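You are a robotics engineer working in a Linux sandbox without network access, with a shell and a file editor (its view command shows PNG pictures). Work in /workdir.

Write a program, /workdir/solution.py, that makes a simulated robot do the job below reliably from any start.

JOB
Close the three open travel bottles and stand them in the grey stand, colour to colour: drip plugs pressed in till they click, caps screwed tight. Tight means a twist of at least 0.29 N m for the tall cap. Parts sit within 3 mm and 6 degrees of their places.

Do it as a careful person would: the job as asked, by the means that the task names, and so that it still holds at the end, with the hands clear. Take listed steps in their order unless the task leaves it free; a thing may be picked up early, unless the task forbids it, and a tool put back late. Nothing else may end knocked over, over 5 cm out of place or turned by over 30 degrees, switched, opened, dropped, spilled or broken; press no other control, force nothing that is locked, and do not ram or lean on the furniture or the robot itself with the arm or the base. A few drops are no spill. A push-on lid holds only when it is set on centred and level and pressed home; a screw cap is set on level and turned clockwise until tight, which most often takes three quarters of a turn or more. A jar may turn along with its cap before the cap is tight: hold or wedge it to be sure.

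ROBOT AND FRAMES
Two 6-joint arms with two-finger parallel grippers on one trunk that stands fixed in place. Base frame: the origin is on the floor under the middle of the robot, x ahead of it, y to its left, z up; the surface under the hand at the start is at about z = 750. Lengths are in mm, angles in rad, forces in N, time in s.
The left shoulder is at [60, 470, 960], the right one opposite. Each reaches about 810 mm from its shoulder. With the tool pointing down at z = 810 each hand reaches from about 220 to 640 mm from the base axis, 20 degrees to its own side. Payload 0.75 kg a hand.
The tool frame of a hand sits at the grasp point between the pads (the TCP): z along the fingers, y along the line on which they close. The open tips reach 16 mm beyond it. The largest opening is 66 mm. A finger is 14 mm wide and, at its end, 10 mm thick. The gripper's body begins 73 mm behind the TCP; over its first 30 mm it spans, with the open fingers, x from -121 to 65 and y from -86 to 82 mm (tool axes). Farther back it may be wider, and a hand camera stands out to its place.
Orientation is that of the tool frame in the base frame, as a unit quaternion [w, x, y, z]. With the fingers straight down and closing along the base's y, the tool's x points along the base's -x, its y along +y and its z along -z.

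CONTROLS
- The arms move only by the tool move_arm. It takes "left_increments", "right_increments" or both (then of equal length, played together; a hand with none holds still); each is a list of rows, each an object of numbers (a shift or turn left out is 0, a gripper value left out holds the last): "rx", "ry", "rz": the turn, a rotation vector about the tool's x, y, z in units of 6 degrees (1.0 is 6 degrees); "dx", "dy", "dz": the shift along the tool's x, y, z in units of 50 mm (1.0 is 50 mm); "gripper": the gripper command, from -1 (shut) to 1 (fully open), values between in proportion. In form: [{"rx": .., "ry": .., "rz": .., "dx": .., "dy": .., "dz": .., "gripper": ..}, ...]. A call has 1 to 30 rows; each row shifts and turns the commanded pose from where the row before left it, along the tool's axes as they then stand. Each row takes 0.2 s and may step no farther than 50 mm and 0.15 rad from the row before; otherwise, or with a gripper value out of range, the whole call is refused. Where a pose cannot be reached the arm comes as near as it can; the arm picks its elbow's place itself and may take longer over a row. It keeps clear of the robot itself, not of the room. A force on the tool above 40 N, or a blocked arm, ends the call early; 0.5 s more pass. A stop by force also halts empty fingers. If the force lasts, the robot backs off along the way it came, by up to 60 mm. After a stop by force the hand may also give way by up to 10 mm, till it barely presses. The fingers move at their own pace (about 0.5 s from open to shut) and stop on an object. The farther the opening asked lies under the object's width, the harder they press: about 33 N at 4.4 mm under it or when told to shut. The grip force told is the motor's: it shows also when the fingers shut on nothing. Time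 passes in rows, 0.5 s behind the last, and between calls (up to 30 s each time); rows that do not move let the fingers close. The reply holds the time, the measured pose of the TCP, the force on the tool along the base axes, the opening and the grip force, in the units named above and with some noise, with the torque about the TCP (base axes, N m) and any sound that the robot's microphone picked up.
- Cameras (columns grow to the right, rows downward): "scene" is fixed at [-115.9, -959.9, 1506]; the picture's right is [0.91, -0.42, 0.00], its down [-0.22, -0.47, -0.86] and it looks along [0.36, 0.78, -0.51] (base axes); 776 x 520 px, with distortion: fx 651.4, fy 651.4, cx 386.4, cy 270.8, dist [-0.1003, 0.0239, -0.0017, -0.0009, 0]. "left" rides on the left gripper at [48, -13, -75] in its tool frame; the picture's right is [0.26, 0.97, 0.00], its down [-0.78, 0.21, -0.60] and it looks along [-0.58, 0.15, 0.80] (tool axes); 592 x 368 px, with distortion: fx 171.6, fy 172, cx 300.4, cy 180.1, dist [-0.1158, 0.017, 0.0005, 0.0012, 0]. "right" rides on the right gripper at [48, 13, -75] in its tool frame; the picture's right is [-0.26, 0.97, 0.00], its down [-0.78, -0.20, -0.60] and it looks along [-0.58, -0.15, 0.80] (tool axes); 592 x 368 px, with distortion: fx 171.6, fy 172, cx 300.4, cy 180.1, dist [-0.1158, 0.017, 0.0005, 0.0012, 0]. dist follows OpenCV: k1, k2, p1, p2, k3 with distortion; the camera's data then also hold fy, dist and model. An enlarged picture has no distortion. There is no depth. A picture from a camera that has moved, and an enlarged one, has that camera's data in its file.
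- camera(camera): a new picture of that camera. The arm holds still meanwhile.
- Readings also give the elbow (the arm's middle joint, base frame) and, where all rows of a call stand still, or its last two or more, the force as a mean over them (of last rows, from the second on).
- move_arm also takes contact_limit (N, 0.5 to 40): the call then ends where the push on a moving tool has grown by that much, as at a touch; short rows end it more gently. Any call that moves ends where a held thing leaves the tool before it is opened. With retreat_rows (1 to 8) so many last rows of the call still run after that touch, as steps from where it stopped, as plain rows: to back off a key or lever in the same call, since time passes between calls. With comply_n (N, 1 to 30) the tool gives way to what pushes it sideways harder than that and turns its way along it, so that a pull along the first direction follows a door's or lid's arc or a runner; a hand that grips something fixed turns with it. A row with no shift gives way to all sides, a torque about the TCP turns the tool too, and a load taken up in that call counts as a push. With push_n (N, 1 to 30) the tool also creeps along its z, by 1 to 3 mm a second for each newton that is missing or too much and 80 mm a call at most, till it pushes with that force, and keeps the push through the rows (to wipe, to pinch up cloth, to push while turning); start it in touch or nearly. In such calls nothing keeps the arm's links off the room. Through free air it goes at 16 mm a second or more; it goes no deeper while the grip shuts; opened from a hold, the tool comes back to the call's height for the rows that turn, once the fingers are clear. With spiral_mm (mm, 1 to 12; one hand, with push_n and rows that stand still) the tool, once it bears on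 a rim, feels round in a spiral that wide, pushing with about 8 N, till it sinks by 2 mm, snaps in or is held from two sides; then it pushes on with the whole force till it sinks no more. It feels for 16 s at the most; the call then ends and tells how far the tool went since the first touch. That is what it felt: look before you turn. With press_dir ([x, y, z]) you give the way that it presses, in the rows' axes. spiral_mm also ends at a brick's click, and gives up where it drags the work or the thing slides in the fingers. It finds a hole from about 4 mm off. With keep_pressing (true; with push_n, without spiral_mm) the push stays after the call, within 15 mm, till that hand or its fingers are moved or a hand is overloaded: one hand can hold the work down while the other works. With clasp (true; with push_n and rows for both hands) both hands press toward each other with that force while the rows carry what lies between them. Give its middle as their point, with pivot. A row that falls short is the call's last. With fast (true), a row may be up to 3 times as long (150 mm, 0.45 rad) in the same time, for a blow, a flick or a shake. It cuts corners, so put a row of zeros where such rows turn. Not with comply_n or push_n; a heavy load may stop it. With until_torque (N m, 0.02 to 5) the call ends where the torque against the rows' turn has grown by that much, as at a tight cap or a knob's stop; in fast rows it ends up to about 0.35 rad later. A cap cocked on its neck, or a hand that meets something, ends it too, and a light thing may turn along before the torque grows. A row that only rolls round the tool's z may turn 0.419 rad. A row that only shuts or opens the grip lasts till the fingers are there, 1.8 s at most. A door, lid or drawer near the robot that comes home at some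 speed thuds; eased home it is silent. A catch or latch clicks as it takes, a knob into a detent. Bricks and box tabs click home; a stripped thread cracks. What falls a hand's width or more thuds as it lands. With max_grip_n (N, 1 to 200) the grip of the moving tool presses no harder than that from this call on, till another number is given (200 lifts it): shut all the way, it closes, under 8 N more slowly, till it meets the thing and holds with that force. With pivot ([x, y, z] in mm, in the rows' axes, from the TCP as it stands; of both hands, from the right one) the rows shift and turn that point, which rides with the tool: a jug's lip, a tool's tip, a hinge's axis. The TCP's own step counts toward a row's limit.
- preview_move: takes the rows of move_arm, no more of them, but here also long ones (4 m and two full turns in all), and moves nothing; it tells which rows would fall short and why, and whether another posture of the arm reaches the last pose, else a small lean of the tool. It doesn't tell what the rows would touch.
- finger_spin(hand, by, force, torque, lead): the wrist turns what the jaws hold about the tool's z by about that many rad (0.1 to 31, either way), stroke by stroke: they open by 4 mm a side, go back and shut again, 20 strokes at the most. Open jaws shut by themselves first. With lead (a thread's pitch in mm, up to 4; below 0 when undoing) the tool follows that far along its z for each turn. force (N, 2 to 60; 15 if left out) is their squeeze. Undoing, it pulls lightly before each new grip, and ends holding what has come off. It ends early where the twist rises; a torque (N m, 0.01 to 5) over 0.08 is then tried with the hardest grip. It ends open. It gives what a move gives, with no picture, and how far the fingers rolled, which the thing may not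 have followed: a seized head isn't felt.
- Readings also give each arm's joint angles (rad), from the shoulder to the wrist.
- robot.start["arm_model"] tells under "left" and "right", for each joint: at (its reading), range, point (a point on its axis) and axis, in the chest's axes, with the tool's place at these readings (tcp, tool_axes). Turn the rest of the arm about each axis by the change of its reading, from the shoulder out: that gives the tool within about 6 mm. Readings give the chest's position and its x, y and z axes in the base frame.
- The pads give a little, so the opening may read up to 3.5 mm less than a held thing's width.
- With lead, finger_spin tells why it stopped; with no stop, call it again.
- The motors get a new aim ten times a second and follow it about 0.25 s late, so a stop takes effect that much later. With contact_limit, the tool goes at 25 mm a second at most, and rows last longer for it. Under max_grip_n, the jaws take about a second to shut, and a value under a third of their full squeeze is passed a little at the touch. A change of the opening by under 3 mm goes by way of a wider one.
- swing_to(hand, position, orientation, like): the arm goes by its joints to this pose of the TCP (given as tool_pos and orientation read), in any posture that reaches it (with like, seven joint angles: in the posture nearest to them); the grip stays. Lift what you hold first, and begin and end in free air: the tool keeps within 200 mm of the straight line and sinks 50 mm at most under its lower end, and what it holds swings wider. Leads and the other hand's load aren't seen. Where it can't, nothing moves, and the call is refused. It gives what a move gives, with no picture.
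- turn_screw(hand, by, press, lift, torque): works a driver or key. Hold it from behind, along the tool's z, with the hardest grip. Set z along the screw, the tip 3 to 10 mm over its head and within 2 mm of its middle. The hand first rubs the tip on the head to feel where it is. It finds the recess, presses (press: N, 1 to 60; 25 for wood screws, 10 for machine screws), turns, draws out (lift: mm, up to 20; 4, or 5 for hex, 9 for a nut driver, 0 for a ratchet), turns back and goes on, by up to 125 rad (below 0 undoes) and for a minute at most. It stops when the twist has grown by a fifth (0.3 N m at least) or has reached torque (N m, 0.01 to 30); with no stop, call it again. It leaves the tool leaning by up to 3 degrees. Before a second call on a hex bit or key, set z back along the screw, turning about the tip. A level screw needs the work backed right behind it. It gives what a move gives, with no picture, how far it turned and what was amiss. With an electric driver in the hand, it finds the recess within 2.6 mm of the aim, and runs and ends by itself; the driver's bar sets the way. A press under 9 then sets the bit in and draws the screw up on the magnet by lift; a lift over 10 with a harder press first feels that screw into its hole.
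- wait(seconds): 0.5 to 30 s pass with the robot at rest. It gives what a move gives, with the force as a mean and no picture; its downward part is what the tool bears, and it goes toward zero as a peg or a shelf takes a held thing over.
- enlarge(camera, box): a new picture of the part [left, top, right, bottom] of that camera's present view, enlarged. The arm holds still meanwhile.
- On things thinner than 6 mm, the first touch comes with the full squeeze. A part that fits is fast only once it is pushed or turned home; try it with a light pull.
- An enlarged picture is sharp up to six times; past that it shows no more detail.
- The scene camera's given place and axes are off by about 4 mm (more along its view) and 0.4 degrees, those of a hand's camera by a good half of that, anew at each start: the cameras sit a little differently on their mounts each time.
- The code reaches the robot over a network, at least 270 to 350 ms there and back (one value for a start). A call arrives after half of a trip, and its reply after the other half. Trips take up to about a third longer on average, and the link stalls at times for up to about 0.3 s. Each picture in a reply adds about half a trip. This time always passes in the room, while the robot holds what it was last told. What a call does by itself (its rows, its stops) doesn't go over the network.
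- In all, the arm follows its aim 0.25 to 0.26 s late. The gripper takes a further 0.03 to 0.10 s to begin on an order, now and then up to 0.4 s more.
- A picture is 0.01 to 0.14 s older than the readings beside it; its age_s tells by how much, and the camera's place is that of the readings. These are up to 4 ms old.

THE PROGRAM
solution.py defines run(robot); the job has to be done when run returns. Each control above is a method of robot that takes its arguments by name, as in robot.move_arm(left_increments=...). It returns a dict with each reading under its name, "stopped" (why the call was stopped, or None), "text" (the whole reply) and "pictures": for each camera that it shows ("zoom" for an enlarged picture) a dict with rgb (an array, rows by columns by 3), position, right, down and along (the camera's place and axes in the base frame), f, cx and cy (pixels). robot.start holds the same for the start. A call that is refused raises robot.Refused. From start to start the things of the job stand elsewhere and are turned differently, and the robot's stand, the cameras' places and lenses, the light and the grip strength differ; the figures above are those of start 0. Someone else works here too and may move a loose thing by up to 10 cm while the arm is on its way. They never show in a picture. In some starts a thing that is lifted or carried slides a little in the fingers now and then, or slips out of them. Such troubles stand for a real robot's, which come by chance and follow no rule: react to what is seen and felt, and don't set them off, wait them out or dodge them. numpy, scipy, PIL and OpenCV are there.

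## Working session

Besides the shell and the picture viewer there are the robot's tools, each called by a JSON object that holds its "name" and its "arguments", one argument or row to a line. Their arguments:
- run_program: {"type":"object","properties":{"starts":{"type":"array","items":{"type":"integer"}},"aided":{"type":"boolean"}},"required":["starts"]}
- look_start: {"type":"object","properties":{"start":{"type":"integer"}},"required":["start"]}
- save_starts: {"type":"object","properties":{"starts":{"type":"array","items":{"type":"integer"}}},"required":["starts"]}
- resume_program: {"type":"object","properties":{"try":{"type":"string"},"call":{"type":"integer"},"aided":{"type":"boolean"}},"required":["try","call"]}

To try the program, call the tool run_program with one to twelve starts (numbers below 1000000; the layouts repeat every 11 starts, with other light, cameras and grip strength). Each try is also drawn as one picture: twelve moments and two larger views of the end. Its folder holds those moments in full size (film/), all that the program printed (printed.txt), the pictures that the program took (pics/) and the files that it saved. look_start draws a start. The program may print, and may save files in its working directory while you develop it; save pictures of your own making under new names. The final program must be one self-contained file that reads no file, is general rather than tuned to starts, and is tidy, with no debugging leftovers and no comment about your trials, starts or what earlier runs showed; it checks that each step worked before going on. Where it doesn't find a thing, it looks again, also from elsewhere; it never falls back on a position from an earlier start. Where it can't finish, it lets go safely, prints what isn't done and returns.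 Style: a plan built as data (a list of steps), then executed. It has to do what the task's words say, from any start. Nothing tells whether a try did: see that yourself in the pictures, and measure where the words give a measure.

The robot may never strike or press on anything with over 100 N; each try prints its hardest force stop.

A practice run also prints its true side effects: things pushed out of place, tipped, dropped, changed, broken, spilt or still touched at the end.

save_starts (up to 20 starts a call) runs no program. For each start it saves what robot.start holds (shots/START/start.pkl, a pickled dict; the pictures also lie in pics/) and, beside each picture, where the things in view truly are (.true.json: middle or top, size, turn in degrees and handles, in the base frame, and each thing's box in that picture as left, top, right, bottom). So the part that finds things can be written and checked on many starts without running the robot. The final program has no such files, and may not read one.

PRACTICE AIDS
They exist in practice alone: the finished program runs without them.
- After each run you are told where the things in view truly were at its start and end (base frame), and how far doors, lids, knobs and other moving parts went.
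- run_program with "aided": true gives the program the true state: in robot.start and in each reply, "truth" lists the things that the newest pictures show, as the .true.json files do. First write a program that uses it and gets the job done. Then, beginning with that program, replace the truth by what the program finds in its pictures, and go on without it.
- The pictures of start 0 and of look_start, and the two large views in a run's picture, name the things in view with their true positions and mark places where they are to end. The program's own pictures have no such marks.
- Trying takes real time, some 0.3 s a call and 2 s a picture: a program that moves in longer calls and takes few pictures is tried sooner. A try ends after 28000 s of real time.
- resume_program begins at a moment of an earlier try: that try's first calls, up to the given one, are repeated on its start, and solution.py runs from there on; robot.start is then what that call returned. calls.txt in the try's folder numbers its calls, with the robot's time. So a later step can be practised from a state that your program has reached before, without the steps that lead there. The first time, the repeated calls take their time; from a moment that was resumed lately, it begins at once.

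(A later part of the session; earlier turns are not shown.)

View /workdir/pics/a.png

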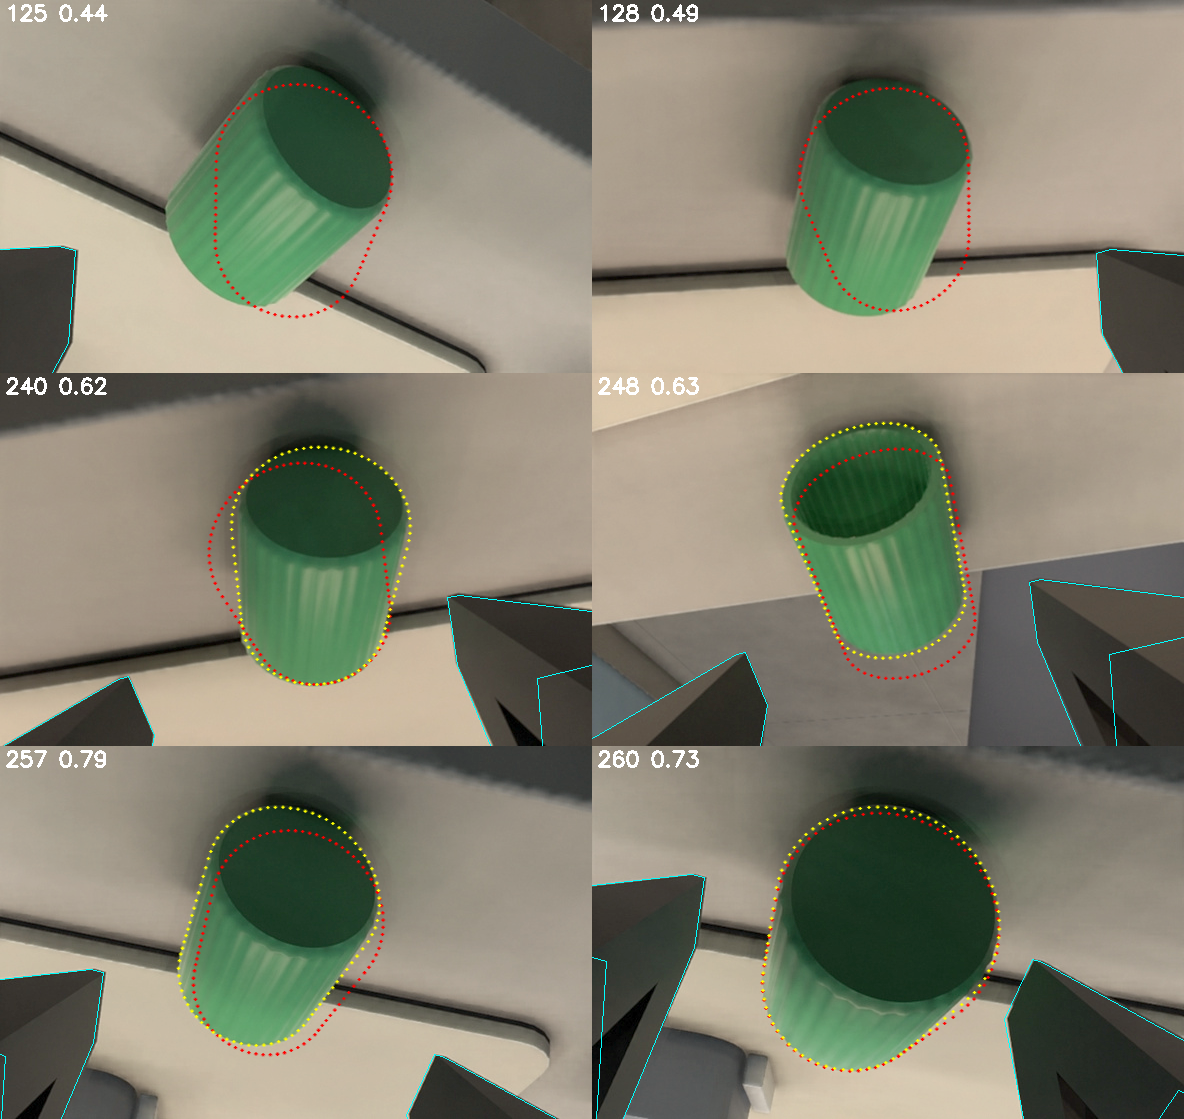

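```bash
cd /workdir/dev; ls; wc -l p[0-9]*.py y_debug.py; cat build.sh sub.py
```

```text
a1.py
a10.py
a11.py
a12.py
a13.py
a14.py
a15.py
a16.py
a2.py
a3.py
a4.py
a5.py
a6.py
a7.py
a8.py
a9.py
b1.py
base0.py
build.sh
c1.py
c2.py
c3.py
cal0.pkl
cal_004_start1.pkl
cal_004_start16.pkl
cal_004_start2.pkl
cal_004_start9.pkl
d1.py
e1.py
e2.py
e3.py
e4.py
e5.py
e6.py
e7.py
e8.py
ends.pkl
f1.py
f2.py
f3.py
f4.py
f5.py
g1.py
g2.py
g3.py
g4.py
h1.py
h2.py
h3.py
h4.py
i1.py
i2.py
i3.py
i4.py
i5.py
i6.py
j1.py
j2.py
j3.py
kin0.py
o1.txt
o2.txt
o_0.txt
o_1.txt
o_10.txt
o_2.txt
o_3.txt
o_4.txt
o_5.txt
o_6.txt
o_7.txt
o_8.txt
o_9.txt
off.py
old
p1_geometry.py
p2a_vision.py
p2b_outline.py
p2c_shapes.py
p2d_parts.py
p3_arm.py
p4_paths.py
p5_eyes.py
p6_grips.py
p7_handling.py
p8_job.py
sh.py
sub.py
t1.py
t2.py
vis0.py
x1.py
x2.py
x3.py
x4.py
x5.py
x_common.py
y_debug.py
z_cross.py
   192 p1_geometry.py
   227 p2a_vision.py
    75 p2b_outline.py
   269 p2c_shapes.py
   246 p2d_parts.py
   293 p3_arm.py
   127 p4_paths.py
   297 p5_eyes.py
   296 p6_grips.py
   261 p7_handling.py
   186 p8_job.py
   117 y_debug.py
  2586 total
#!/bin/bash
cd /workdir/dev; cat p[0-9]*.py "$@" > ../solution.py; python3 -m py_compile ../solution.py && wc -l ../solution.py
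def sub(fn,*pairs):
    s=open(fn).read()
    for a,b in pairs:
        if isinstance(a,tuple):
            i=s.index(a[0]); j=s.index(a[1],i) if a[1] else len(s); s=s[:i]+b+s[j:]
        else:
            assert a in s,(fn,a); s=s.replace(a,b)
    open(fn,'w').write(s)
```

```bash
cd /workdir/dev; cat p0*.py p1_*.py p2a*.py 2>/dev/null
```

```text
"""Close three travel bottles (drip plug, then screw cap) and stand them in their stand.

Lengths are in mm, angles in rad and poses are 4 x 4 matrices, unless a name says otherwise.
"""
import copy
import itertools
from collections import Counter
from contextlib import contextmanager
from dataclasses import dataclass, replace
from functools import lru_cache

import cv2
import numpy as np
from scipy.ndimage import map_coordinates
from scipy.optimize import least_squares
from scipy.spatial import ConvexHull
from scipy.spatial.transform import Rotation

SIDES = ("left", "right")
COLOURS = ("blue", "pink", "green")
UP = np.array([0.0, 0.0, 1.0])
DEG = np.pi / 180

TABLE_Z = 750.0
BOARD_Z = 756.0
STAND_Z = 782.0
HOLE_OFFSET = {"blue": 60.0, "pink": 0.0, "green": -60.0}
RING_RADII = (19.0, 25.0)


class Setback(Exception):
    """A step did not work out; it may be tried again from what is seen then."""


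# ---------------------------------------------------------------- geometry

def norm(vector):
    return float(np.linalg.norm(vector))


def unit(vectors):
    vectors = np.asarray(vectors, float)
    return vectors / np.maximum(np.linalg.norm(vectors, axis=-1, keepdims=True), 1e-9)


def rot(vector):
    return cv2.Rodrigues(np.asarray(vector, float))[0]


def rot_y(angle):
    c, s = np.cos(angle), np.sin(angle)
    return np.array([[c, 0, s], [0, 1, 0], [-s, 0, c]])


def rot_z(angle):
    c, s = np.cos(angle), np.sin(angle)
    return np.array([[c, -s, 0], [s, c, 0], [0, 0, 1]])


def turn_of(matrix):
    return Rotation.from_matrix(matrix[:3, :3]).as_rotvec()


def angle_between(a, b):
    return float(np.arctan2(norm(np.cross(a, b)), np.dot(a, b)))


def turn_onto(a, b):
    """The smallest rotation that takes direction a to direction b."""
    return rot(unit(np.cross(a, b)) * angle_between(a, b))


def wrap(angle):
    return (angle + np.pi) % (2 * np.pi) - np.pi


def bearing(vector):
    return float(np.arctan2(vector[1], vector[0]))


def level(angle):
    return np.array([np.cos(angle), np.sin(angle), 0.0])


def across(axis):
    """Two unit vectors square to an axis and to each other."""
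    first = unit(np.cross(axis, [1, 0, 0] if abs(axis[0]) < 0.8 else [0, 1, 0]))
    return first, np.cross(axis, first)


def frame(rotation, position):
    pose = np.eye(4)
    pose[:3, :3], pose[:3, 3] = rotation, position
    return pose


def inverse(pose):
    return frame(pose[:3, :3].T, -pose[:3, :3].T @ pose[:3, 3])


def carry(pose, points):
    return np.asarray(points) @ pose[:3, :3].T + pose[:3, 3]


def shifted(pose, shift):
    return frame(pose[:3, :3], pose[:3, 3] + shift)


def nudge(six):
    """A small pose change given as a shift and a rotation vector."""
    return frame(rot(six[3:]), six[:3])


def gap(pose, target):
    """Shift and rotation vector from one pose to another, in the axes they are given in."""
    return np.r_[target[:3, 3] - pose[:3, 3], turn_of(target[:3, :3] @ pose[:3, :3].T)]


def blend(pose, target, share):
    step = gap(pose, target) * share
    return frame(rot(step[3:]) @ pose[:3, :3], pose[:3, 3] + step[:3])


def hand_axes(heading, lean=0.0, roll=0.0):
    """Tool axes with the fingers down, swung by `lean` toward `heading`, then rolled."""
    return rot_z(heading) @ rot_y(np.pi - lean) @ rot_z(roll)


# ---------------------------------------------------------------- kinematics

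class Chain:
    """Closed-form kinematics of one arm, built from the robot's own description of it."""

    JOINTS = [0, 1, 3, 4, 5, 6]

    def __init__(self, model, chest):
        at = np.array(model["at"])[self.JOINTS]
        points = np.array(model["point"])[self.JOINTS]
        upper = points[2] - points[1]
        self.limits = np.array(model["range"])[self.JOINTS]
        self.sign = np.sign(model["axis"][0][2])
        self.upper = norm(upper)
        self.fore = norm(points[4] - points[2])
        self.hand = norm(model["tcp"] - points[4])
        self.kink = np.arccos(upper[2] / self.upper) - at[1]
        self.base = chest @ frame(np.eye(3), points[1])
        self.zero = np.zeros(6)
        self.twist = np.eye(3)
        axes = chest[:3, :3] @ np.array(model["tool_axes"]).T
        self.twist = rot_z(turn_of(self.pose(at)[:3, :3].T @ axes)[2])

    @property
    def shoulder(self):
        return self.base[:3, 3]

    def links(self, joints):
        """The elbow, the wrist and the tool's pose."""
        q = joints + self.zero
        plane = self.base[:3, :3] @ rot_z(self.sign * q[0])
        elbow = self.shoulder + plane @ rot_y(q[1] + self.kink)[:, 2] * self.upper
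        fore = plane @ rot_y(q[1] + q[2])
        wrist = elbow + fore[:, 2] * self.fore
        tool = fore @ rot_z(self.sign * q[3]) @ rot_y(q[4]) @ rot_z(self.sign * q[5]) @ self.twist
        return elbow, wrist, frame(tool, wrist + tool[:, 2] * self.hand)

    def pose(self, joints):
        return self.links(joints)[2]

    def jacobian(self, joints):
        here = self.pose(joints)
        return np.array([gap(here, self.pose(joints + step)) / 1e-4 for step in np.eye(6) * 1e-4]).T

    def solve(self, pose, least_bend=0.2):
        """Joints for a pose with the elbow up and the forearm unflipped, or None."""
        local = inverse(self.base) @ pose
        wrist = local[:3, 3] - local[:3, 2] * self.hand
        cosine = (wrist @ wrist - self.upper ** 2 - self.fore ** 2) / (2 * self.upper * self.fore)
        if not -0.8 < cosine < np.cos(least_bend):
            return None
        bend = np.arccos(cosine)
        heading = bearing(wrist)
        lean = np.arctan2(np.hypot(*wrist[:2]), wrist[2]) - np.arctan2(
            self.fore * np.sin(bend), self.upper + self.fore * cosine)
        rest = (rot_z(heading) @ rot_y(lean + bend)).T @ local[:3, :3] @ self.twist.T
        swivel = (np.arctan2(rest[1, 2], rest[0, 2]) + np.pi / 2) % np.pi - np.pi / 2
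        rest = rot_z(-swivel) @ rest
        pitch = np.arctan2(rest[0, 2], rest[2, 2])
        roll = np.arctan2(rest[1, 0], rest[1, 1])
        q = np.array([self.sign * heading, lean - self.kink, bend + self.kink,
                      self.sign * swivel, pitch, self.sign * roll]) - self.zero
        inside = (q > self.limits[:, 0] + 0.04) & (q < self.limits[:, 1] - 0.04)
        return q if inside.all() else None


# ---------------------------------------------------------------- pictures

TINT_WEIGHTS = {"blue": (-1.0, 0.0, 1.0), "pink": (1.0, -2.0, 1.0), "green": (-1.0, 2.0, -1.0)}
TINT_LEVEL = {"blue": 0.09, "pink": 0.09, "green": 0.15}


class View:
    """A picture with its lens, the camera pose that came with it and the corrected pose."""

    def __init__(self, picture):
        self.rgb = cv2.GaussianBlur(np.asarray(picture["rgb"], np.float32), (0, 0), 0.7)
        self.size = np.array(self.rgb.shape[1::-1], float)
        self.focal = np.array([picture["f"], picture.get("fy", picture["f"])], float)
        self.middle = np.array([picture["cx"], picture["cy"]], float)
        self.dist = np.array(picture.get("dist", np.zeros(5)), float)
        axes = np.array([picture["right"], picture["down"], picture["along"]], float).T
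        self.told = frame(Rotation.from_matrix(axes).as_matrix(), picture["position"])
        self.pose = self.told
        self.tool = None
        self.layers = {channel: self.rgb[..., channel] for channel in range(3)}

    @property
    def eye(self):
        return self.pose[:3, 3]

    def project(self, points, pose=None):
        """Pixels of points; those far outside the lens's field come out far outside the picture."""
        pose = self.pose if pose is None else pose
        local = (np.asarray(points) - pose[:3, 3]) @ pose[:3, :3]
        depth = np.maximum(local[..., 2], 1.0)
        x, y = local[..., 0] / depth, local[..., 1] / depth
        if self.dist.any():
            k1, k2, p1, p2, k3 = self.dist
            r2 = np.minimum(x * x + y * y, 7.0)
            gain = 1 + r2 * (k1 + r2 * (k2 + r2 * k3))
            xy = np.clip(x * y, -4, 4)
            x, y = (x * gain + 2 * p1 * xy + p2 * (r2 + 2 * np.minimum(x * x, r2)),
                    y * gain + 2 * p2 * xy + p1 * (r2 + 2 * np.minimum(y * y, r2)))
        return np.stack([x, y], -1) * self.focal + self.middle

    def rays(self, pixels):
        plain = (np.asarray(pixels, float) - self.middle) / self.focal
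        if self.dist.any():
            criteria = (cv2.TERM_CRITERIA_COUNT, 30, 0)
            plain = cv2.undistortPointsIter(plain.reshape(-1, 1, 2), np.eye(3), self.dist,
                                            None, None, criteria).reshape(plain.shape)
        return unit(np.concatenate([plain, np.ones_like(plain[..., :1])], -1) @ self.pose[:3, :3].T)

    def on_level(self, pixels, height):
        rays = self.rays(pixels)
        return self.eye + rays * ((height - self.eye[2]) / np.minimum(rays[..., 2:], -1e-3))

    def shows(self, pixels, margin=0.0):
        return ((pixels >= margin) & (pixels <= self.size - 1 - margin)).all(-1)

    def scale(self, point):
        """Pixels to the millimetre at a point."""
        sides = across(unit(point - self.eye))
        return float(np.mean([norm(self.project(point + s) - self.project(point)) for s in sides]))

    def layer(self, name):
        """A channel by its number, a colour's strength regardless of shade, or the "light"."""
        if name not in self.layers:
            total = self.rgb.sum(-1)
            self.layers[name] = (total / 3 if name == "light"
                                 else self.rgb @ np.float32(TINT_WEIGHTS[name]) / (total + 40))
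        return self.layers[name]

    def mask(self, colour):
        return self.layer(colour) > TINT_LEVEL[colour]

    def sample(self, name, pixels, outside=np.nan):
        where = [pixels[..., 1], pixels[..., 0]]
        return map_coordinates(self.layer(name), where, order=1, cval=outside)

    def is_black(self, pixels):
        """Where the picture shows the robot's own black parts."""
        tint = np.max([self.sample(c, pixels, 0) / TINT_LEVEL[c] for c in COLOURS], 0)
        return (self.sample("light", pixels, 0) < 42) & (tint < 1)


def profiles(view, name, pixels, normals, span):
    steps = np.arange(-span - 1.5, span + 1.6, 0.5)
    return steps, view.sample(name, pixels[:, None] + steps[:, None] * normals[:, None])


def peaks(steps, response):
    """The sub-pixel place and the height of each row's greatest value."""
    response = np.nan_to_num(response, nan=-1.0)
    rows = np.arange(len(response))
    best = np.clip(response.argmax(1), 1, response.shape[1] - 2)
    before, top, after = (response[rows, best + k] for k in (-1, 0, 1))
    fine = np.clip((before - after) / (2 * np.minimum(before - 2 * top + after, -1e-6)), -1, 1)
    return steps[best] + fine * 0.5, top


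def colour_edges(view, colour, pixels, normals, span):
    """Where a colour ends along outward normals, and which of these edges are usable."""
    steps, values = profiles(view, colour, pixels, normals, span)
    offset, fall = peaks(steps[3:-3], values[:, :-6] - values[:, 6:])
    edges = pixels + normals * offset[:, None]
    inside = view.sample(colour, edges - 2 * normals, 0) > 0.8 * TINT_LEVEL[colour]
    return edges, (fall > 0.45 * TINT_LEVEL[colour]) & inside


def sharp_edges(view, pixels, normals, span):
    """Where the picture changes most along the normals, and whether that stands out."""
    steps = np.arange(-span - 1.5, span + 1.6, 0.5)
    places = pixels[:, None] + steps[:, None] * normals[:, None]
    values = np.stack([view.sample(channel, places) for channel in range(3)], -1)
    change = np.linalg.norm(values[:, 4:] - values[:, :-4], axis=-1)
    offset, step = peaks(steps[2:-2], change / np.sqrt(values[:, 2:-2].mean(-1) + 20))
    return pixels + normals * offset[:, None], (step > 0.7) & (abs(offset) < span)


def robust_fit(residuals, guess, sigma, width, rounds=4):
    """Gauss-Newton with Cauchy weights of that width and a prior about zero; also the curvature."""
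    x = np.array(guess, float)
    steps = np.diag(np.minimum(sigma, 1.0) * 1e-3)
    for _ in range(rounds):
        error = residuals(x)
        slope = np.array([(residuals(x + s) - error) / s.sum() for s in steps]).T
        weight = 1 / (1 + (error / width) ** 2) / (3 * width) ** 2
        curvature = slope.T @ (slope * weight[:, None])
        x -= np.linalg.solve(curvature + np.diag(sigma ** -2.0),
                             slope.T @ (weight * error) + x / sigma ** 2)
    return x, curvature


def circle(count):
    angles = np.arange(count) * 2 * np.pi / count
    return np.c_[np.cos(angles), np.sin(angles), np.zeros(count)]


def loop_normals(view, points, outward, pose=None):
    """Pixels of a closed loop of points, with the normals that point the outward way."""
    pixels = view.project(points, pose)
    tangent = np.roll(pixels, -1, 0) - np.roll(pixels, 1, 0)
    normals = unit(tangent[:, ::-1] * [1, -1])
    side = ((view.project(points + 0.1 * outward, pose) - pixels) * normals).sum(1)
    return pixels, normals * np.sign(side)[:, None]


# ---------------------------------------------------------------- the stand

@dataclass
class Stand:
    centre: np.ndarray
    heading: float

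    def hole(self, colour):
        return self.centre + level(self.heading) * HOLE_OFFSET[colour]

    def local(self, points):
        return (np.asarray(points) - self.centre) @ rot_z(self.heading)


def spot_stand(view, around, reach):
    """The best match for the three rings in a top view of the picture, and its score (0 to 1)."""
    cell = 2.5
    ticks = np.arange(-reach - 90, reach + 90, cell)
    ground = np.stack(np.meshgrid(around[0] + ticks, around[1] + ticks, [STAND_Z]), -1)[:, :, 0]
    pixels = view.project(ground).astype(np.float32)
    radius = np.hypot(*np.meshgrid(np.arange(-14, 15), np.arange(-14, 15))) * cell
    ring, blank = (radius > 18.5) & (radius < 25.5), (radius < 14) | ((radius > 29) & (radius < 35))
    kernel = np.float32(ring / ring.sum() - blank / blank.sum())
    match = {}
    for colour in COLOURS:
        top = cv2.remap(np.float32(view.mask(colour)), pixels, None, cv2.INTER_LINEAR)
        match[colour] = cv2.dilate(cv2.filter2D(top, -1, kernel), np.ones((3, 3)))
    best = (-1.0, None)
    for heading in np.arange(0, 360, 3) * DEG:
        total = 0
        for colour in COLOURS:
            shift = np.c_[np.eye(2), -level(heading)[:2] * HOLE_OFFSET[colour] / cell]
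            total = total + cv2.warpAffine(match[colour], shift, match[colour].shape) / 3
        total = cv2.GaussianBlur(total, (0, 0), 1)
        where = np.unravel_index(total.argmax(), total.shape)
        if total[where] > best[0]:
            best = (float(total[where]), Stand(ground[where].astype(float), heading))
    return best[1], best[0]


def fit_to_stand(view, stand, start, sigma):
    """Move the camera till the stand's rings lie on their picture.

    Returns the camera's pose, the curvature of the fit and the share of the rings that was seen.
    """
    ring = circle(60)
    pivot = frame(np.eye(3), stand.centre)

    def camera(x):
        return pivot @ nudge(x) @ inverse(pivot) @ start

    x, scale = np.zeros(6), view.scale(stand.centre)
    for slack in (5.0, 4.0, 2.5, 1.5, 1.0, 1.0):
        span = max(2.0, slack * scale)
        found = []
        for colour, (radius, way) in itertools.product(COLOURS, zip(RING_RADII, (-1, 1))):
            points = stand.hole(colour) + ring * radius
            pixels, normals = loop_normals(view, points, ring * way, camera(x))
            edges, usable = colour_edges(view, colour, pixels, normals, span)
            found.append(np.c_[points, edges, normals][usable])
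        points, edges, normals = np.split(np.concatenate(found), [3, 5], 1)

        def misfit(x):
            return ((view.project(points, camera(x)) - edges) * normals).sum(1)

        x, curvature = robust_fit(misfit, x, np.array(sigma), max(0.4, span / 8))
    return camera(x), curvature, (abs(misfit(x)) < max(0.8, 0.35 * scale)).sum() / (6 * len(ring))


def stand_as_seen(stand, seen):
    """The change of a camera's pose that makes a stand seen at one place lie at another."""
    return frame(rot_z(stand.heading), stand.centre) @ inverse(frame(rot_z(seen.heading), seen.centre))


def moved_stand(stand, change):
    return Stand(np.r_[carry(change, stand.centre)[:2], STAND_Z], stand.heading + turn_of(change)[2])


def settle_stand(view, rough):
    """The stand's place on its level, fitted finely to one picture."""
    pose, _, _ = fit_to_stand(view, rough, view.pose, [20, 20, 0.01, 1e-4, 1e-4, 0.1])
    return moved_stand(rough, view.pose @ inverse(pose))
```

```bash
cd /workdir/dev; cat p2b*.py p2c*.py
```

```text
# ---------------------------------------------------------------- outlines of solids

def hull_of(view, points, pose=None):
    """The corners of a convex solid's outline: their places, their pixels, the sides' normals."""
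    pixels = view.project(points, pose)
    order = cv2.convexHull(np.float32(pixels), returnPoints=False)[:, 0]
    points, pixels = points[order], pixels[order]
    sides = np.roll(pixels, -1, 0) - pixels
    return points, pixels, unit(sides[:, ::-1] * [1, -1])


def depth_in(hull, pixels):
    """How far inside a convex outline pixels lie; below zero they are outside."""
    _, corners, normals = hull
    return ((corners * normals).sum(1) - pixels @ normals.T).min(-1)


def outline(view, solids, count=90, pose=None):
    """Points along the joint outline of convex solids, with their pixels and outward normals."""
    hulls = [hull_of(view, solid, pose) for solid in solids]
    lengths = [np.r_[0, np.cumsum(np.linalg.norm(np.roll(h[1], -1, 0) - h[1], axis=1))] for h in hulls]
    step = max(max(run[-1] for run in lengths) / count, 0.7)
    found = []
    for hull, run in zip(hulls, lengths):
        corners, _, normals = hull
        at = np.arange(step / 2, run[-1], step)
        side = np.searchsorted(run, at) - 1
        share = ((at - run[side]) / (run[side + 1] - run[side]))[:, None]
        points = corners[side] * (1 - share) + np.roll(corners, -1, 0)[side] * share
        pixels = view.project(points, pose)
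        free = view.shows(pixels, 2)
        for other in hulls:
            if other is not hull:
                free &= depth_in(other, pixels) < -0.3
        found.append(np.c_[points, pixels, normals[side]][free])
    return np.split(np.concatenate(found), [3, 5], 1)


# ---------------------------------------------------------------- the fingers in the picture

TIP_X, TIP_Z = 2.9, 16.5
PADS = np.array([TIP_X, 0, TIP_Z - 4])
FINGER_END = ((0.0, 5.1, 0.15, 1.75), (-40.0, 13.3, 2.0, 19.0))
FINGER_ROOT = (FINGER_END[1], (-80.0, 24.0, 2.0, 34.0))


def finger_solids(width, sections=FINGER_END):
    """Both fingers in the tool's frame; a section is depth, half breadth, inner and outer face."""
    return [np.array([[TIP_X + x * half, way * (width / 2 + y), TIP_Z + depth]
                      for depth, half, *faces in sections for x in (-1, 1) for y in faces])
            for way in (-1, 1)]


def fit_fingers(view, width):
    """How far the camera sits from its assumed place on the hand, or None if that is unclear."""
    mount = inverse(view.tool) @ view.pose
    scale = view.scale(carry(view.tool, [0, 0, TIP_Z]))
    shift = np.zeros(3)
    for slack in (9.0, 6.0, 4.0, 2.5, 1.5, 1.0, 1.0):
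        span = max(2.0, slack * scale)
        points, pixels, normals = outline(view, finger_solids(width), 240, shifted(mount, shift))
        steps, light = profiles(view, "light", pixels, normals, span)
        offset, rise = peaks(steps[3:-3], (light[:, 6:] - light[:, :-6]) / (light[:, 6:] + light[:, :-6] + 30))
        edges = pixels + normals * offset[:, None]
        near_tip = points[:, 2] > TIP_Z - 22
        weight = np.where(points[:, 2] > TIP_Z - 4, 1.0, 0.4) * (rise > 0.1) * near_tip

        def misfit(shift):
            return ((view.project(points, shifted(mount, shift)) - edges) * normals).sum(1) * weight

        shift, _ = robust_fit(misfit, shift, np.full(3, 4.0), max(0.3, span / 6))
    good = (abs(misfit(shift)) < 0.8) & (weight > 0)
    return shift if good.sum() > 0.55 * near_tip.sum() else None


# ---------------------------------------------------------------- shapes of the parts and the hands

# Each part is a stack of convex pieces, given by heights over its foot and radii.
PROFILES = {
    "bottle": (((0, 17.5), (68, 17.5), (78, 11.3)), ((78, 11.3), (92, 11.3))),
    "plug": (((0, 8.4), (1.1, 9.15), (8, 9.15)), ((8, 11.15), (9.5, 11.15)), ((9.5, 6.5), (18.5, 6.5), (23, 2.6))),
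    "cap": (((0, 14.45), (31.3, 14.45), (32.8, 13.15)),),
}
RIMS = {"bottle": (), "plug": ((1, 9.5, 11.15), (2, 23, 2.6)), "cap": ((0, 32.8, 13.15),)}
SEAT_DEPTH = {"bottle": 20.0, "plug": 8.0, "cap": 12.5}
BAND = (39.3, 59.3, 17.55)
MOUTH = (91.2, 11.1)
HOLE_FLOOR_Z = 762.0
SEAT_HEIGHT = {"bottle": 0.0, "plug": 84.0, "cap": 81.0}
THREAD_DEPTH = 3.8


@lru_cache(None)
def solids_of(kind, count=36):
    return [np.concatenate([circle(count) * radius + UP * height for height, radius in piece])
            for piece in PROFILES[kind]]


@dataclass(eq=False)
class Part:
    kind: str
    colour: str
    pose: np.ndarray

    def __str__(self):
        return f"the {self.colour} {self.kind}"

    @property
    def key(self):
        return self.kind, self.colour

    @property
    def length(self):
        return PROFILES[self.kind][-1][-1][0]

    @property
    def foot(self):
        return self.pose[:3, 3]

    @property
    def axis(self):
        return self.pose[:3, 2]

    @property
    def middle(self):
        return self.foot + self.axis * self.length / 2

    @property
    def tilt(self):
        return angle_between(self.axis, UP)

    @property
    def rise(self):
        """How far the foot is above the height that it has in its place."""
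        return self.foot[2] - HOLE_FLOOR_Z - SEAT_HEIGHT[self.kind]

    def points(self):
        return carry(self.pose, np.concatenate(solids_of(self.kind, 12)))

    def moved(self, change):
        return replace(self, pose=change @ self.pose)

    def shifted(self, shift):
        return replace(self, pose=shifted(self.pose, shift))

    def set_on(self, floor):
        return self.shifted(UP * (floor - self.points()[:, 2].min()))

    def stood_up(self):
        return replace(self, pose=upright(self.middle - UP * self.length / 2))

    def righted(self):
        """The part once it has rocked back onto its foot, unless it leans too far for that."""
        foot = np.r_[self.foot[:2], self.points()[:, 2].min()]
        return replace(self, pose=upright(foot)) if self.tilt < 35 * DEG else self

    def turned_over(self):
        return replace(self, pose=self.pose @ frame(rot_y(np.pi), UP * self.length))

    def distance(self, points):
        offset = points - self.foot
        height = offset @ self.axis
        radius = np.sqrt(np.maximum((offset ** 2).sum(1) - height ** 2, 0))
        return np.min([beyond(radius - max(r for _, r in piece),
                              np.maximum(piece[0][0] - height, height - piece[-1][0]))
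                       for piece in PROFILES[self.kind]], 0)


def upright(foot):
    return frame(np.eye(3), foot)


def beyond(*excesses):
    """Distance from a box or a cylinder, from how far a point lies beyond each of its bounds."""
    excesses = np.array(excesses)
    return np.sqrt((np.maximum(excesses, 0) ** 2).sum(0)) + np.minimum(excesses.max(0), 0)


def block(xs, ys, zs):
    return np.array(list(itertools.product(xs, ys, zs)), float)


def skin_of(corners, spacing):
    """Points all over the surface of a convex solid."""
    hull = ConvexHull(corners)
    points = [corners]
    for a, b, c in corners[hull.simplices]:
        count = int(max(norm(b - a), norm(c - a), norm(c - b)) / spacing * 2) + 1
        points.append([a + (b - a) * i / count + (c - a) * j / count
                       for i in range(count + 1) for j in range(count + 1 - i)])
    points = np.concatenate(points)
    first = np.unique(np.round(points / spacing), axis=0, return_index=True)[1]
    return np.r_[corners, points[first]]


@lru_cache(None)
class Hand:
    """The shape of a gripper at one opening, in the tool's frame."""

    FINGER = ((TIP_Z, 5.2, 2.5), (-20, 17.5, 18), (-50, 26, 28), (-73, 26, 36))
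    CAMERA_BOX = ((-102, -88), (-121, -103), (-114, -118), (-72, -140), (-30, -140), (-30, -100))

    def __init__(self, side, opening):
        eye_y = -13 if side == "left" else 13
        fingers = [np.array([[TIP_X + x * breadth, way * (opening / 2 + y), z]
                             for z, breadth, thickness in self.FINGER
                             for x in (-1, 1) for y in (0, thickness)]) for way in (-1, 1)]
        body = [block((-32, 32), (-84, 82), (-73, -110)),
                np.r_[circle(8) * 14 + [52, eye_y, -76], circle(8) * 14 + [52, eye_y, -90],
                      [[52, eye_y, -68]], block([30], (eye_y - 8, eye_y + 8), (-80, -105))],
                np.array([[x, y, z] for x, z in self.CAMERA_BOX for y in (-26, 26)], float),
                np.r_[circle(8) * 35 - UP * 110, circle(8) * 35 - UP * 225]]
        self.faces = [np.unique(ConvexHull(piece).equations.round(4), axis=0) for piece in fingers + body]
        self.skin = np.concatenate([skin_of(piece, 8.0) for piece in fingers]
                                   + [skin_of(piece, 14.0) for piece in body])

    def distance(self, pose, points):
        local = carry(inverse(pose), points)
        return np.min([(local @ face[:, :3].T + face[:, 3]).max(1) for face in self.faces], 0)


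# ---------------------------------------------------------------- the room

class Room:
    """What is known to stand on the table. Boxes are given along and across the stand."""

    BOARD = ((-220, 200), (-160, 90), BOARD_Z)
    BOXES = (BOARD, ((-95, 95), (-31, 31), STAND_Z), ((-104, 104), (-40, 40), 767.0),
             ((-1000, -400), (-400, 150), 875.0), ((400, 1000), (-400, 150), 790.0))
    RING_HOLDERS = ((-136, 5), (-183, -34), (-183, 46))
    LEAFLET_GAP, LEAFLET_SLOPE = 228.0, 0.35
    PLATFORM, ARM_BASE = (123.0, 845.0), (108.0, 935.0)

    def __init__(self, stand, chains):
        self.stand, self.chains = stand, chains
        self.parts, self.borrowed = {}, {}
        self.plugged = set()
        self.surveyed = False
        self.leaflet_gap = self.LEAFLET_GAP

    def note(self, part):
        self.parts[part.key] = part
        self.leaflet_gap = max(self.leaflet_gap, 35 - self.stand.local(part.middle)[1])

    def forget(self, part):
        self.parts.pop(part.key, None)

    @contextmanager
    def without(self, part):
        self.forget(part)
        try:
            yield
        finally:
            self.note(part)

    def level_at(self, point):
        along, sideways, _ = self.stand.local(point)
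        (a0, a1), (s0, s1), top = self.BOARD
        return top if a0 < along < a1 and s0 < sideways < s1 else TABLE_Z

    def is_flat(self, point, radius):
        return len({self.level_at(point + way * radius) for way in circle(8)}) == 1

    def is_loose(self, part):
        along, sideways, _ = self.stand.local(part.middle)
        return abs(along) > 95 or abs(sideways) > 31

    def at_rest(self, part):
        """A part that is seen on level ground, set exactly on it."""
        floor = self.level_at(part.middle)
        if self.is_loose(part) and self.is_flat(part.middle, 18) and part.points()[:, 2].min() < floor + 3:
            return (part.stood_up() if part.tilt < 8 * DEG else part).set_on(floor)
        return part

    def hole(self, colour):
        """The hole for a bottle, which may be a borrowed one while the bottle is being closed."""
        return self.stand.hole(self.borrowed.get(colour, colour))

    def seat(self, kind, colour):
        """A part as it sits when it has been put in its place."""
        foot = np.r_[self.hole(colour)[:2], HOLE_FLOOR_Z]
        bottle = self.parts.get(("bottle", colour))
        if kind != "bottle" and bottle is not None and not self.is_loose(bottle):
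            foot[:2] = bottle.middle[:2]
        return Part(kind, colour, upright(foot + UP * SEAT_HEIGHT[kind]))

    def is_in_line(self, part):
        """Whether a part stands upright over its hole."""
        return norm((part.foot - self.hole(part.colour))[:2]) < 6.5 and part.tilt < 6 * DEG

    def is_in_neck(self, plug):
        offset = norm((plug.foot - self.seat(*plug.key).foot)[:2])
        return offset < 9 and plug.tilt < 25 * DEG and -7 < plug.rise < 12

    def is_seated(self, part):
        return self.is_in_line(part) and -7 < part.rise < (2.5 if part.kind == "plug" else 4.5)

    def is_closed(self, part):
        """Whether the bottle that a part belongs to has something in or on its neck."""
        return part.colour in self.plugged or not self.is_loose(part) and any(
            other.colour == part.colour and other.kind != "bottle" and not self.is_loose(other)
            for other in self.parts.values())

    def robot_clearance(self, points):
        """The least distance of the points from the robot's platform and the feet of its arms."""
        left, right = (chain.shoulder for chain in self.chains)
        ahead, aside, _ = ((points - (left + right) / 2) @ rot_z(bearing(left - right) - np.pi / 2)).T
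        (front, deck), (radius, top) = self.PLATFORM, self.ARM_BASE
        if ahead.min() > front + 25:
            return 25.0
        from_foot = np.hypot(ahead, abs(aside) - norm(left - right) / 2)
        return min(beyond(ahead - front, points[:, 2] - deck).min(),
                   beyond(from_foot - radius, points[:, 2] - top).min())

    def fixed_clearance(self, points):
        """The least distance of the points from the furniture, counted up to 25 mm."""
        along, sideways, _ = self.stand.local(points).T
        z = points[:, 2]
        floor = TABLE_Z if self.surveyed else 860.0
        leaflet = self.leaflet_gap + self.LEAFLET_SLOPE * (z - TABLE_Z) + sideways
        least = min(25.0, z.min() - floor, leaflet.min(), self.robot_clearance(points))
        for (a0, a1), (s0, s1), top in self.BOXES:
            low = z < top + 25
            if low.any():
                a, s = along[low], sideways[low]
                least = min(least, beyond(np.maximum(a0 - a, a - a1), np.maximum(s0 - s, s - s1), z[low] - top).min())
        low = z < 780
        for a, s in self.RING_HOLDERS if low.any() else ():
            least = min(least, beyond(np.hypot(along[low] - a, sideways[low] - s) - 13, z[low] - 766).min())
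        return least

    def gaps(self, points):
        """The distances of the points from the parts near them."""
        gaps = {}
        for part in self.parts.values():
            near = points[(abs(points - part.middle) < part.length / 2 + 30).all(1)]
            if len(near):
                gaps[part] = part.distance(near).min()
        return gaps

    def clearance(self, points):
        return min([self.fixed_clearance(points), *self.gaps(points).values()])
```

```bash
cd /workdir/dev; cat p2d*.py
```

```text
# ---------------------------------------------------------------- parts in pictures

LYING_TILT = {"bottle": 90 * DEG, "plug": 117 * DEG, "cap": 90 * DEG}
COLOUR_HEIGHT = {"bottle": 49.3, "plug": 9.0, "cap": 16.5}


def arc_normals(view, points, outward):
    pixels = view.project(points)
    normals = unit(np.gradient(pixels, axis=0)[:, ::-1] * [1, -1])
    side = ((view.project(points + 0.1 * outward) - pixels) * normals).sum(1)
    return np.c_[points, pixels, normals * np.sign(side)[:, None]]


def band_outline(view, bottle):
    """The near edges and the sides of the band: the glass bends whatever lies behind them."""
    low, high, radius = BAND
    eye = carry(inverse(bottle.pose), view.eye)
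    half = np.arccos(radius / max(np.hypot(*eye[:2]), radius + 3))
    around = np.array([level(bearing(eye) + share * half) for share in np.linspace(-0.9, 0.9, 24)])
    edges = [(around * radius + UP * low, -UP), (around * radius + UP * high, UP)]
    for side in (level(bearing(eye) - half), level(bearing(eye) + half)):
        edges.append((side * radius + np.outer(np.linspace(low + 2, high - 2, 12), UP), side))
    rows = [arc_normals(view, carry(bottle.pose, points), bottle.pose[:3, :3] @ way) for points, way in edges]
    return np.split(np.concatenate(rows), [3, 5], 1)


def part_outline(view, part):
    if part.kind == "bottle":
        return band_outline(view, part)
    return outline(view, [carry(part.pose, solid) for solid in solids_of(part.kind)])


def colour_middle(part):
    return part.foot + part.axis * COLOUR_HEIGHT[part.kind]


def opaque_solids(part):
    if part.kind == "bottle":
        return [carry(part.pose, np.concatenate([circle(16) * BAND[2] + UP * z for z in BAND[:2]]))]
    return [carry(part.pose, solid) for solid in solids_of(part.kind, 16)]


def uncovered(view, pixels, covers, margin=1.5):
    free = view.shows(pixels, 2)
    for hull in covers:
        free &= depth_in(hull, pixels) < -margin
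    return free


def rim_outline(view, part):
    """The edges of the flat faces that look toward the camera, where the part does not hide them."""
    ring, rows = circle(48) @ part.pose[:3, :3].T, [np.zeros((0, 7))]
    hulls = [hull_of(view, carry(part.pose, solid)) for solid in solids_of(part.kind)]
    for piece, height, radius in RIMS[part.kind]:
        middle = part.foot + part.axis * height
        if unit(view.eye - middle) @ part.axis > 0.15:
            points = (middle + ring * radius)[::1 if radius > 5 else 3]
            pixels, normals = loop_normals(view, points, points - middle)
            rows.append(np.c_[points, pixels, normals][uncovered(view, pixels, hulls[piece + 1:])])
    return np.split(np.concatenate(rows), [3, 5], 1)


def mouth_edges(view, bottle, covers, span):
    """The dark line of a bottle's mouth, if the picture looks into it."""
    ring = circle(48) @ bottle.pose[:3, :3].T
    points = bottle.foot + bottle.axis * MOUTH[0] + ring * MOUTH[1]
    if unit(view.eye - points.mean(0)) @ bottle.axis < 0.45 or view.scale(points[0]) < 2:
        return np.zeros((0, 7)), 0
    pixels, normals = loop_normals(view, points, ring)
    reach = int(np.clip(1.8 * view.scale(points[0]), 3, 14))
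    steps, light = profiles(view, "light", pixels, normals, span + reach / 2)
    beside = np.minimum(light[:, :-2 * reach], light[:, 2 * reach:])
    offset, dip = peaks(steps[reach:-reach], 1 - light[:, reach:-reach] / (beside + 5))
    free = uncovered(view, pixels, covers)
    return np.c_[points, pixels + normals * offset[:, None], normals][free & (dip > 0.2)], 0.7 * free.sum()


def edges_of(view, part, covers, span, closed):
    """Model points of a part with the edges found for them, and how many points should have shown.

    Colour fades where a face is seen at a grazing angle, so close pictures go by any sharp edge too.
    """
    points, pixels, normals = part_outline(view, part)
    edges, usable = colour_edges(view, part.colour, pixels, normals, span)
    free = uncovered(view, pixels, covers) & ~view.is_black(pixels - 2 * normals)
    if part.kind == "plug" and closed:
        free &= (points - part.foot) @ part.axis > SEAT_DEPTH["plug"] + 1
    scale, found = view.scale(part.middle), []
    if scale > 3:
        sharp, clear = sharp_edges(view, edges, normals, 1.5)
        edges[clear] = sharp[clear]
        if span < 2.5 * scale:
            edges[~usable], usable[~usable] = sharp_edges(view, pixels[~usable], normals[~usable], span)
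        rim, places, outward = rim_outline(view, part)
        sharp, clear = sharp_edges(view, places, outward, span)
        plain = uncovered(view, places, covers)
        found.append((np.c_[rim, sharp, outward][plain & clear], 0.8 * plain.sum()))
    if part.kind == "bottle" and not closed:
        found.append(mouth_edges(view, part, covers, span))
    rows, counts = zip((np.c_[points, edges, normals][free & usable], free.sum()), *found)
    return np.concatenate(rows), sum(counts)


@dataclass(eq=False)
class Sight:
    """A picture of a part, the outlines that cover it there and how far (mm) its aim may be off."""
    view: View
    covers: list
    drift: float = 0.0
    share: float = 0.0
    count: float = 0.0
    fitted_pose: np.ndarray = None

    def tint(self, colour, points):
        """How fully points show a colour (0 to 1), and which of them are in plain view."""
        pixels = self.view.project(points)
        plain = uncovered(self.view, pixels, self.covers) & ~self.view.is_black(pixels)
        return np.clip(2 * self.view.sample(colour, pixels, 0) / TINT_LEVEL[colour] - 1, 0, 1), plain

    def near_side(self, kind, points):
        """Where colour shows for parts at these points: a bottle has it on its wall only."""
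        return points + unit((self.view.eye - points) * [1, 1, 0]) * (BAND[2] if kind == "bottle" else 0)

    def shows(self, part):
        """Whether a part is where it is thought to be, or None if that place is hidden."""
        spot = self.near_side(part.kind, colour_middle(part))
        tint, plain = self.tint(part.colour, spot + block(*[(-3, 0, 3)] * 3))
        return tint[plain].mean() > 0.4 if plain.mean() > 0.7 else None


def slid_into_place(part, sights, reach):
    """The part, shifted level to where the pictures have its colour inside its outline only."""
    ticks = np.arange(-reach, reach + 1, 3.0)
    shifts = block(ticks, ticks, [0])
    score = -0.2 * np.linalg.norm(shifts, axis=1)
    for view in (sight.view for sight in sights):
        points, _, normals = part_outline(view, part)
        pixels, step = view.project(points + shifts[:, None]), normals * 2.5 * view.scale(part.middle)
        for way in (-1, 1):
            tint = view.sample(part.colour, pixels + way * step, 0) / TINT_LEVEL[part.colour]
            score -= way * np.clip(2 * tint - 1, 0, 1).sum(1)
    return part.shifted(shifts[score.argmax()])


def fit_part(part, sights, sigma, slacks=(5, 3.5, 2, 1.2, 0.8), basis=np.eye(3), closed=False):
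    """Move a part till its edges lie on its pictures; each sight is told how well they then do."""
    centre = frame(basis, colour_middle(part))
    local = inverse(centre) @ part.pose
    scales = [sight.view.scale(centre[:3, 3]) for sight in sights]
    sigma = np.r_[sigma, np.repeat([max(sight.drift, 1e-3) for sight in sights], 2)]
    x = np.zeros(len(sigma))

    def camera(k, x):
        pose = sights[k].view.pose
        return shifted(pose, pose[:3, :2] @ x[6 + 2 * k:8 + 2 * k])

    for slack in slacks:
        pose, data = centre @ nudge(x[:6]) @ local, []
        for k, (sight, scale) in enumerate(zip(sights, scales)):
            span = max(2.0, slack * scale)
            aimed = copy.copy(sight.view)
            aimed.pose = camera(k, x)
            rows, sight.count = edges_of(aimed, replace(part, pose=pose), sight.covers, span, closed)
            data.append((carry(inverse(pose), rows[:, :3]), rows[:, 3:5], rows[:, 5:], max(0.4, span / 6)))

        def misfits(x):
            pose = centre @ nudge(x[:6]) @ local
            return [((sights[k].view.project(carry(pose, points), camera(k, x)) - edges) * normals).sum(1)
                    for k, (points, edges, normals, _) in enumerate(data)]

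        x, _ = robust_fit(lambda x: np.concatenate([m / d[3] for m, d in zip(misfits(x), data)]),
                          x, sigma, 1.0, 2)
    for k, (sight, scale, misfit) in enumerate(zip(sights, scales, misfits(x))):
        sight.fitted_pose = camera(k, x)
        sight.share = min(1.0, (abs(misfit) < max(0.8, 0.4 * scale)).sum() / max(sight.count, 25))
    return replace(part, pose=centre @ nudge(x[:6]) @ local)


def agreement(sights):
    """How well a fit suits its pictures, with the worst of three or more left out."""
    shares = sorted(sight.share for sight in sights)
    return float(np.mean(shares[-2:]) * 0.85 + np.mean(shares) * 0.15) if len(shares) > 1 else 0.0


def resting(kind, colour, spot, floor, tilt=0.0, heading=0.0):
    """A part at rest on a floor, with the middle of its colour over a spot."""
    part = Part(kind, colour, frame(rot_z(heading) @ rot_y(tilt), np.zeros(3)))
    return part.shifted(spot - colour_middle(part)).set_on(floor)


def recognise(kinds, colour, spot, floor, sights):
    """The part and pose that best explain a patch of colour, and their agreement with the pictures."""
    guesses = []
    for kind in kinds:
        standing = resting(kind, colour, spot, floor)
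        guesses.append(slid_into_place(standing, sights, 18) if kind == "bottle" else standing)
        if kind != "bottle" or spot[2] < 785:
            turns = range(0, 180 if kind == "cap" else 360, 45)
            guesses += [resting(kind, colour, spot, floor, LYING_TILT[kind], turn * DEG) for turn in turns]
    for slacks, keep in (((7, 4, 2), 4), ((4, 3, 2, 1.2, 1), 1), ((1.2, 1), 1)):
        rated = []
        for guess in guesses:
            sway = 0.02 if guess.kind == "bottle" else 0.25
            fitted = fit_part(guess, sights, [6, 6, 3, sway, sway, 0.35], slacks)
            afloat = abs(fitted.points()[:, 2].min() - floor)
            rated.append((agreement(sights) - 0.03 * max(afloat - 7, 0), fitted))
        rated.sort(key=lambda pair: -pair[0])
        guesses = [fitted for _, fitted in rated[:keep]]
    return guesses[0], rated[0][0]


def is_right_way_round(sight, cap):
    """Whether the end of a cap that a picture shows suits its pose, or None if that is unclear.

    At the open end the rim stands out from the hollow beside it; the closed end is even.
    """
    view = sight.view
    facing = unit(view.eye - cap.middle) @ cap.axis
    end = cap.middle + cap.axis * np.sign(facing) * cap.length / 2
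    ring = circle(48) @ cap.pose[:3, :3].T
    rim, inside = (view.project(end + ring * radius, sight.fitted_pose) for radius in (12.2, 10.2))
    plain = uncovered(view, rim, sight.covers) & uncovered(view, inside, sight.covers)
    if abs(facing) < 0.3 or sight.share < 0.6 or plain.mean() < 0.6 or view.scale(end) < 1.5:
        return None
    ratio = (view.sample("light", rim[plain]) + 15) / (view.sample("light", inside[plain]) + 15)
    contrast = np.median(abs(np.log(ratio)))
    return None if 0.045 < contrast < 0.08 else bool((contrast < 0.06) == (facing > 0))


def colour_spots(sights, kind, colour, stand, height):
    """Places at one height where several pictures agree on a colour, the clearest first."""
    cell = 3.0
    along, sideways = np.meshgrid(np.arange(-430, 411, cell), np.arange(-315, 191, cell))
    ground = np.stack([along, sideways, 0 * along], -1) @ rot_z(stand.heading).T + stand.centre
    ground[..., 2] = height
    votes, voters = 0, 0
    for sight in sights:
        tint, plain = sight.tint(colour, sight.near_side(kind, ground))
        votes, voters = votes + tint * plain, voters + plain
    share = np.float32(np.clip(votes - 1, 0, None) / np.maximum(voters - 1, 1))
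    share[(abs(along) < 95) & (abs(sideways) < 31)] = 0
    share = cv2.GaussianBlur(share, (0, 0), 5 / cell) * np.where(sideways < -265, 0.5, 1)
    tops = np.argwhere((share == cv2.dilate(share, np.ones((9, 9)))) & (share > 0.2))
    return [ground[tuple(top)] for top in sorted(tops, key=lambda top: -share[tuple(top)])]
```

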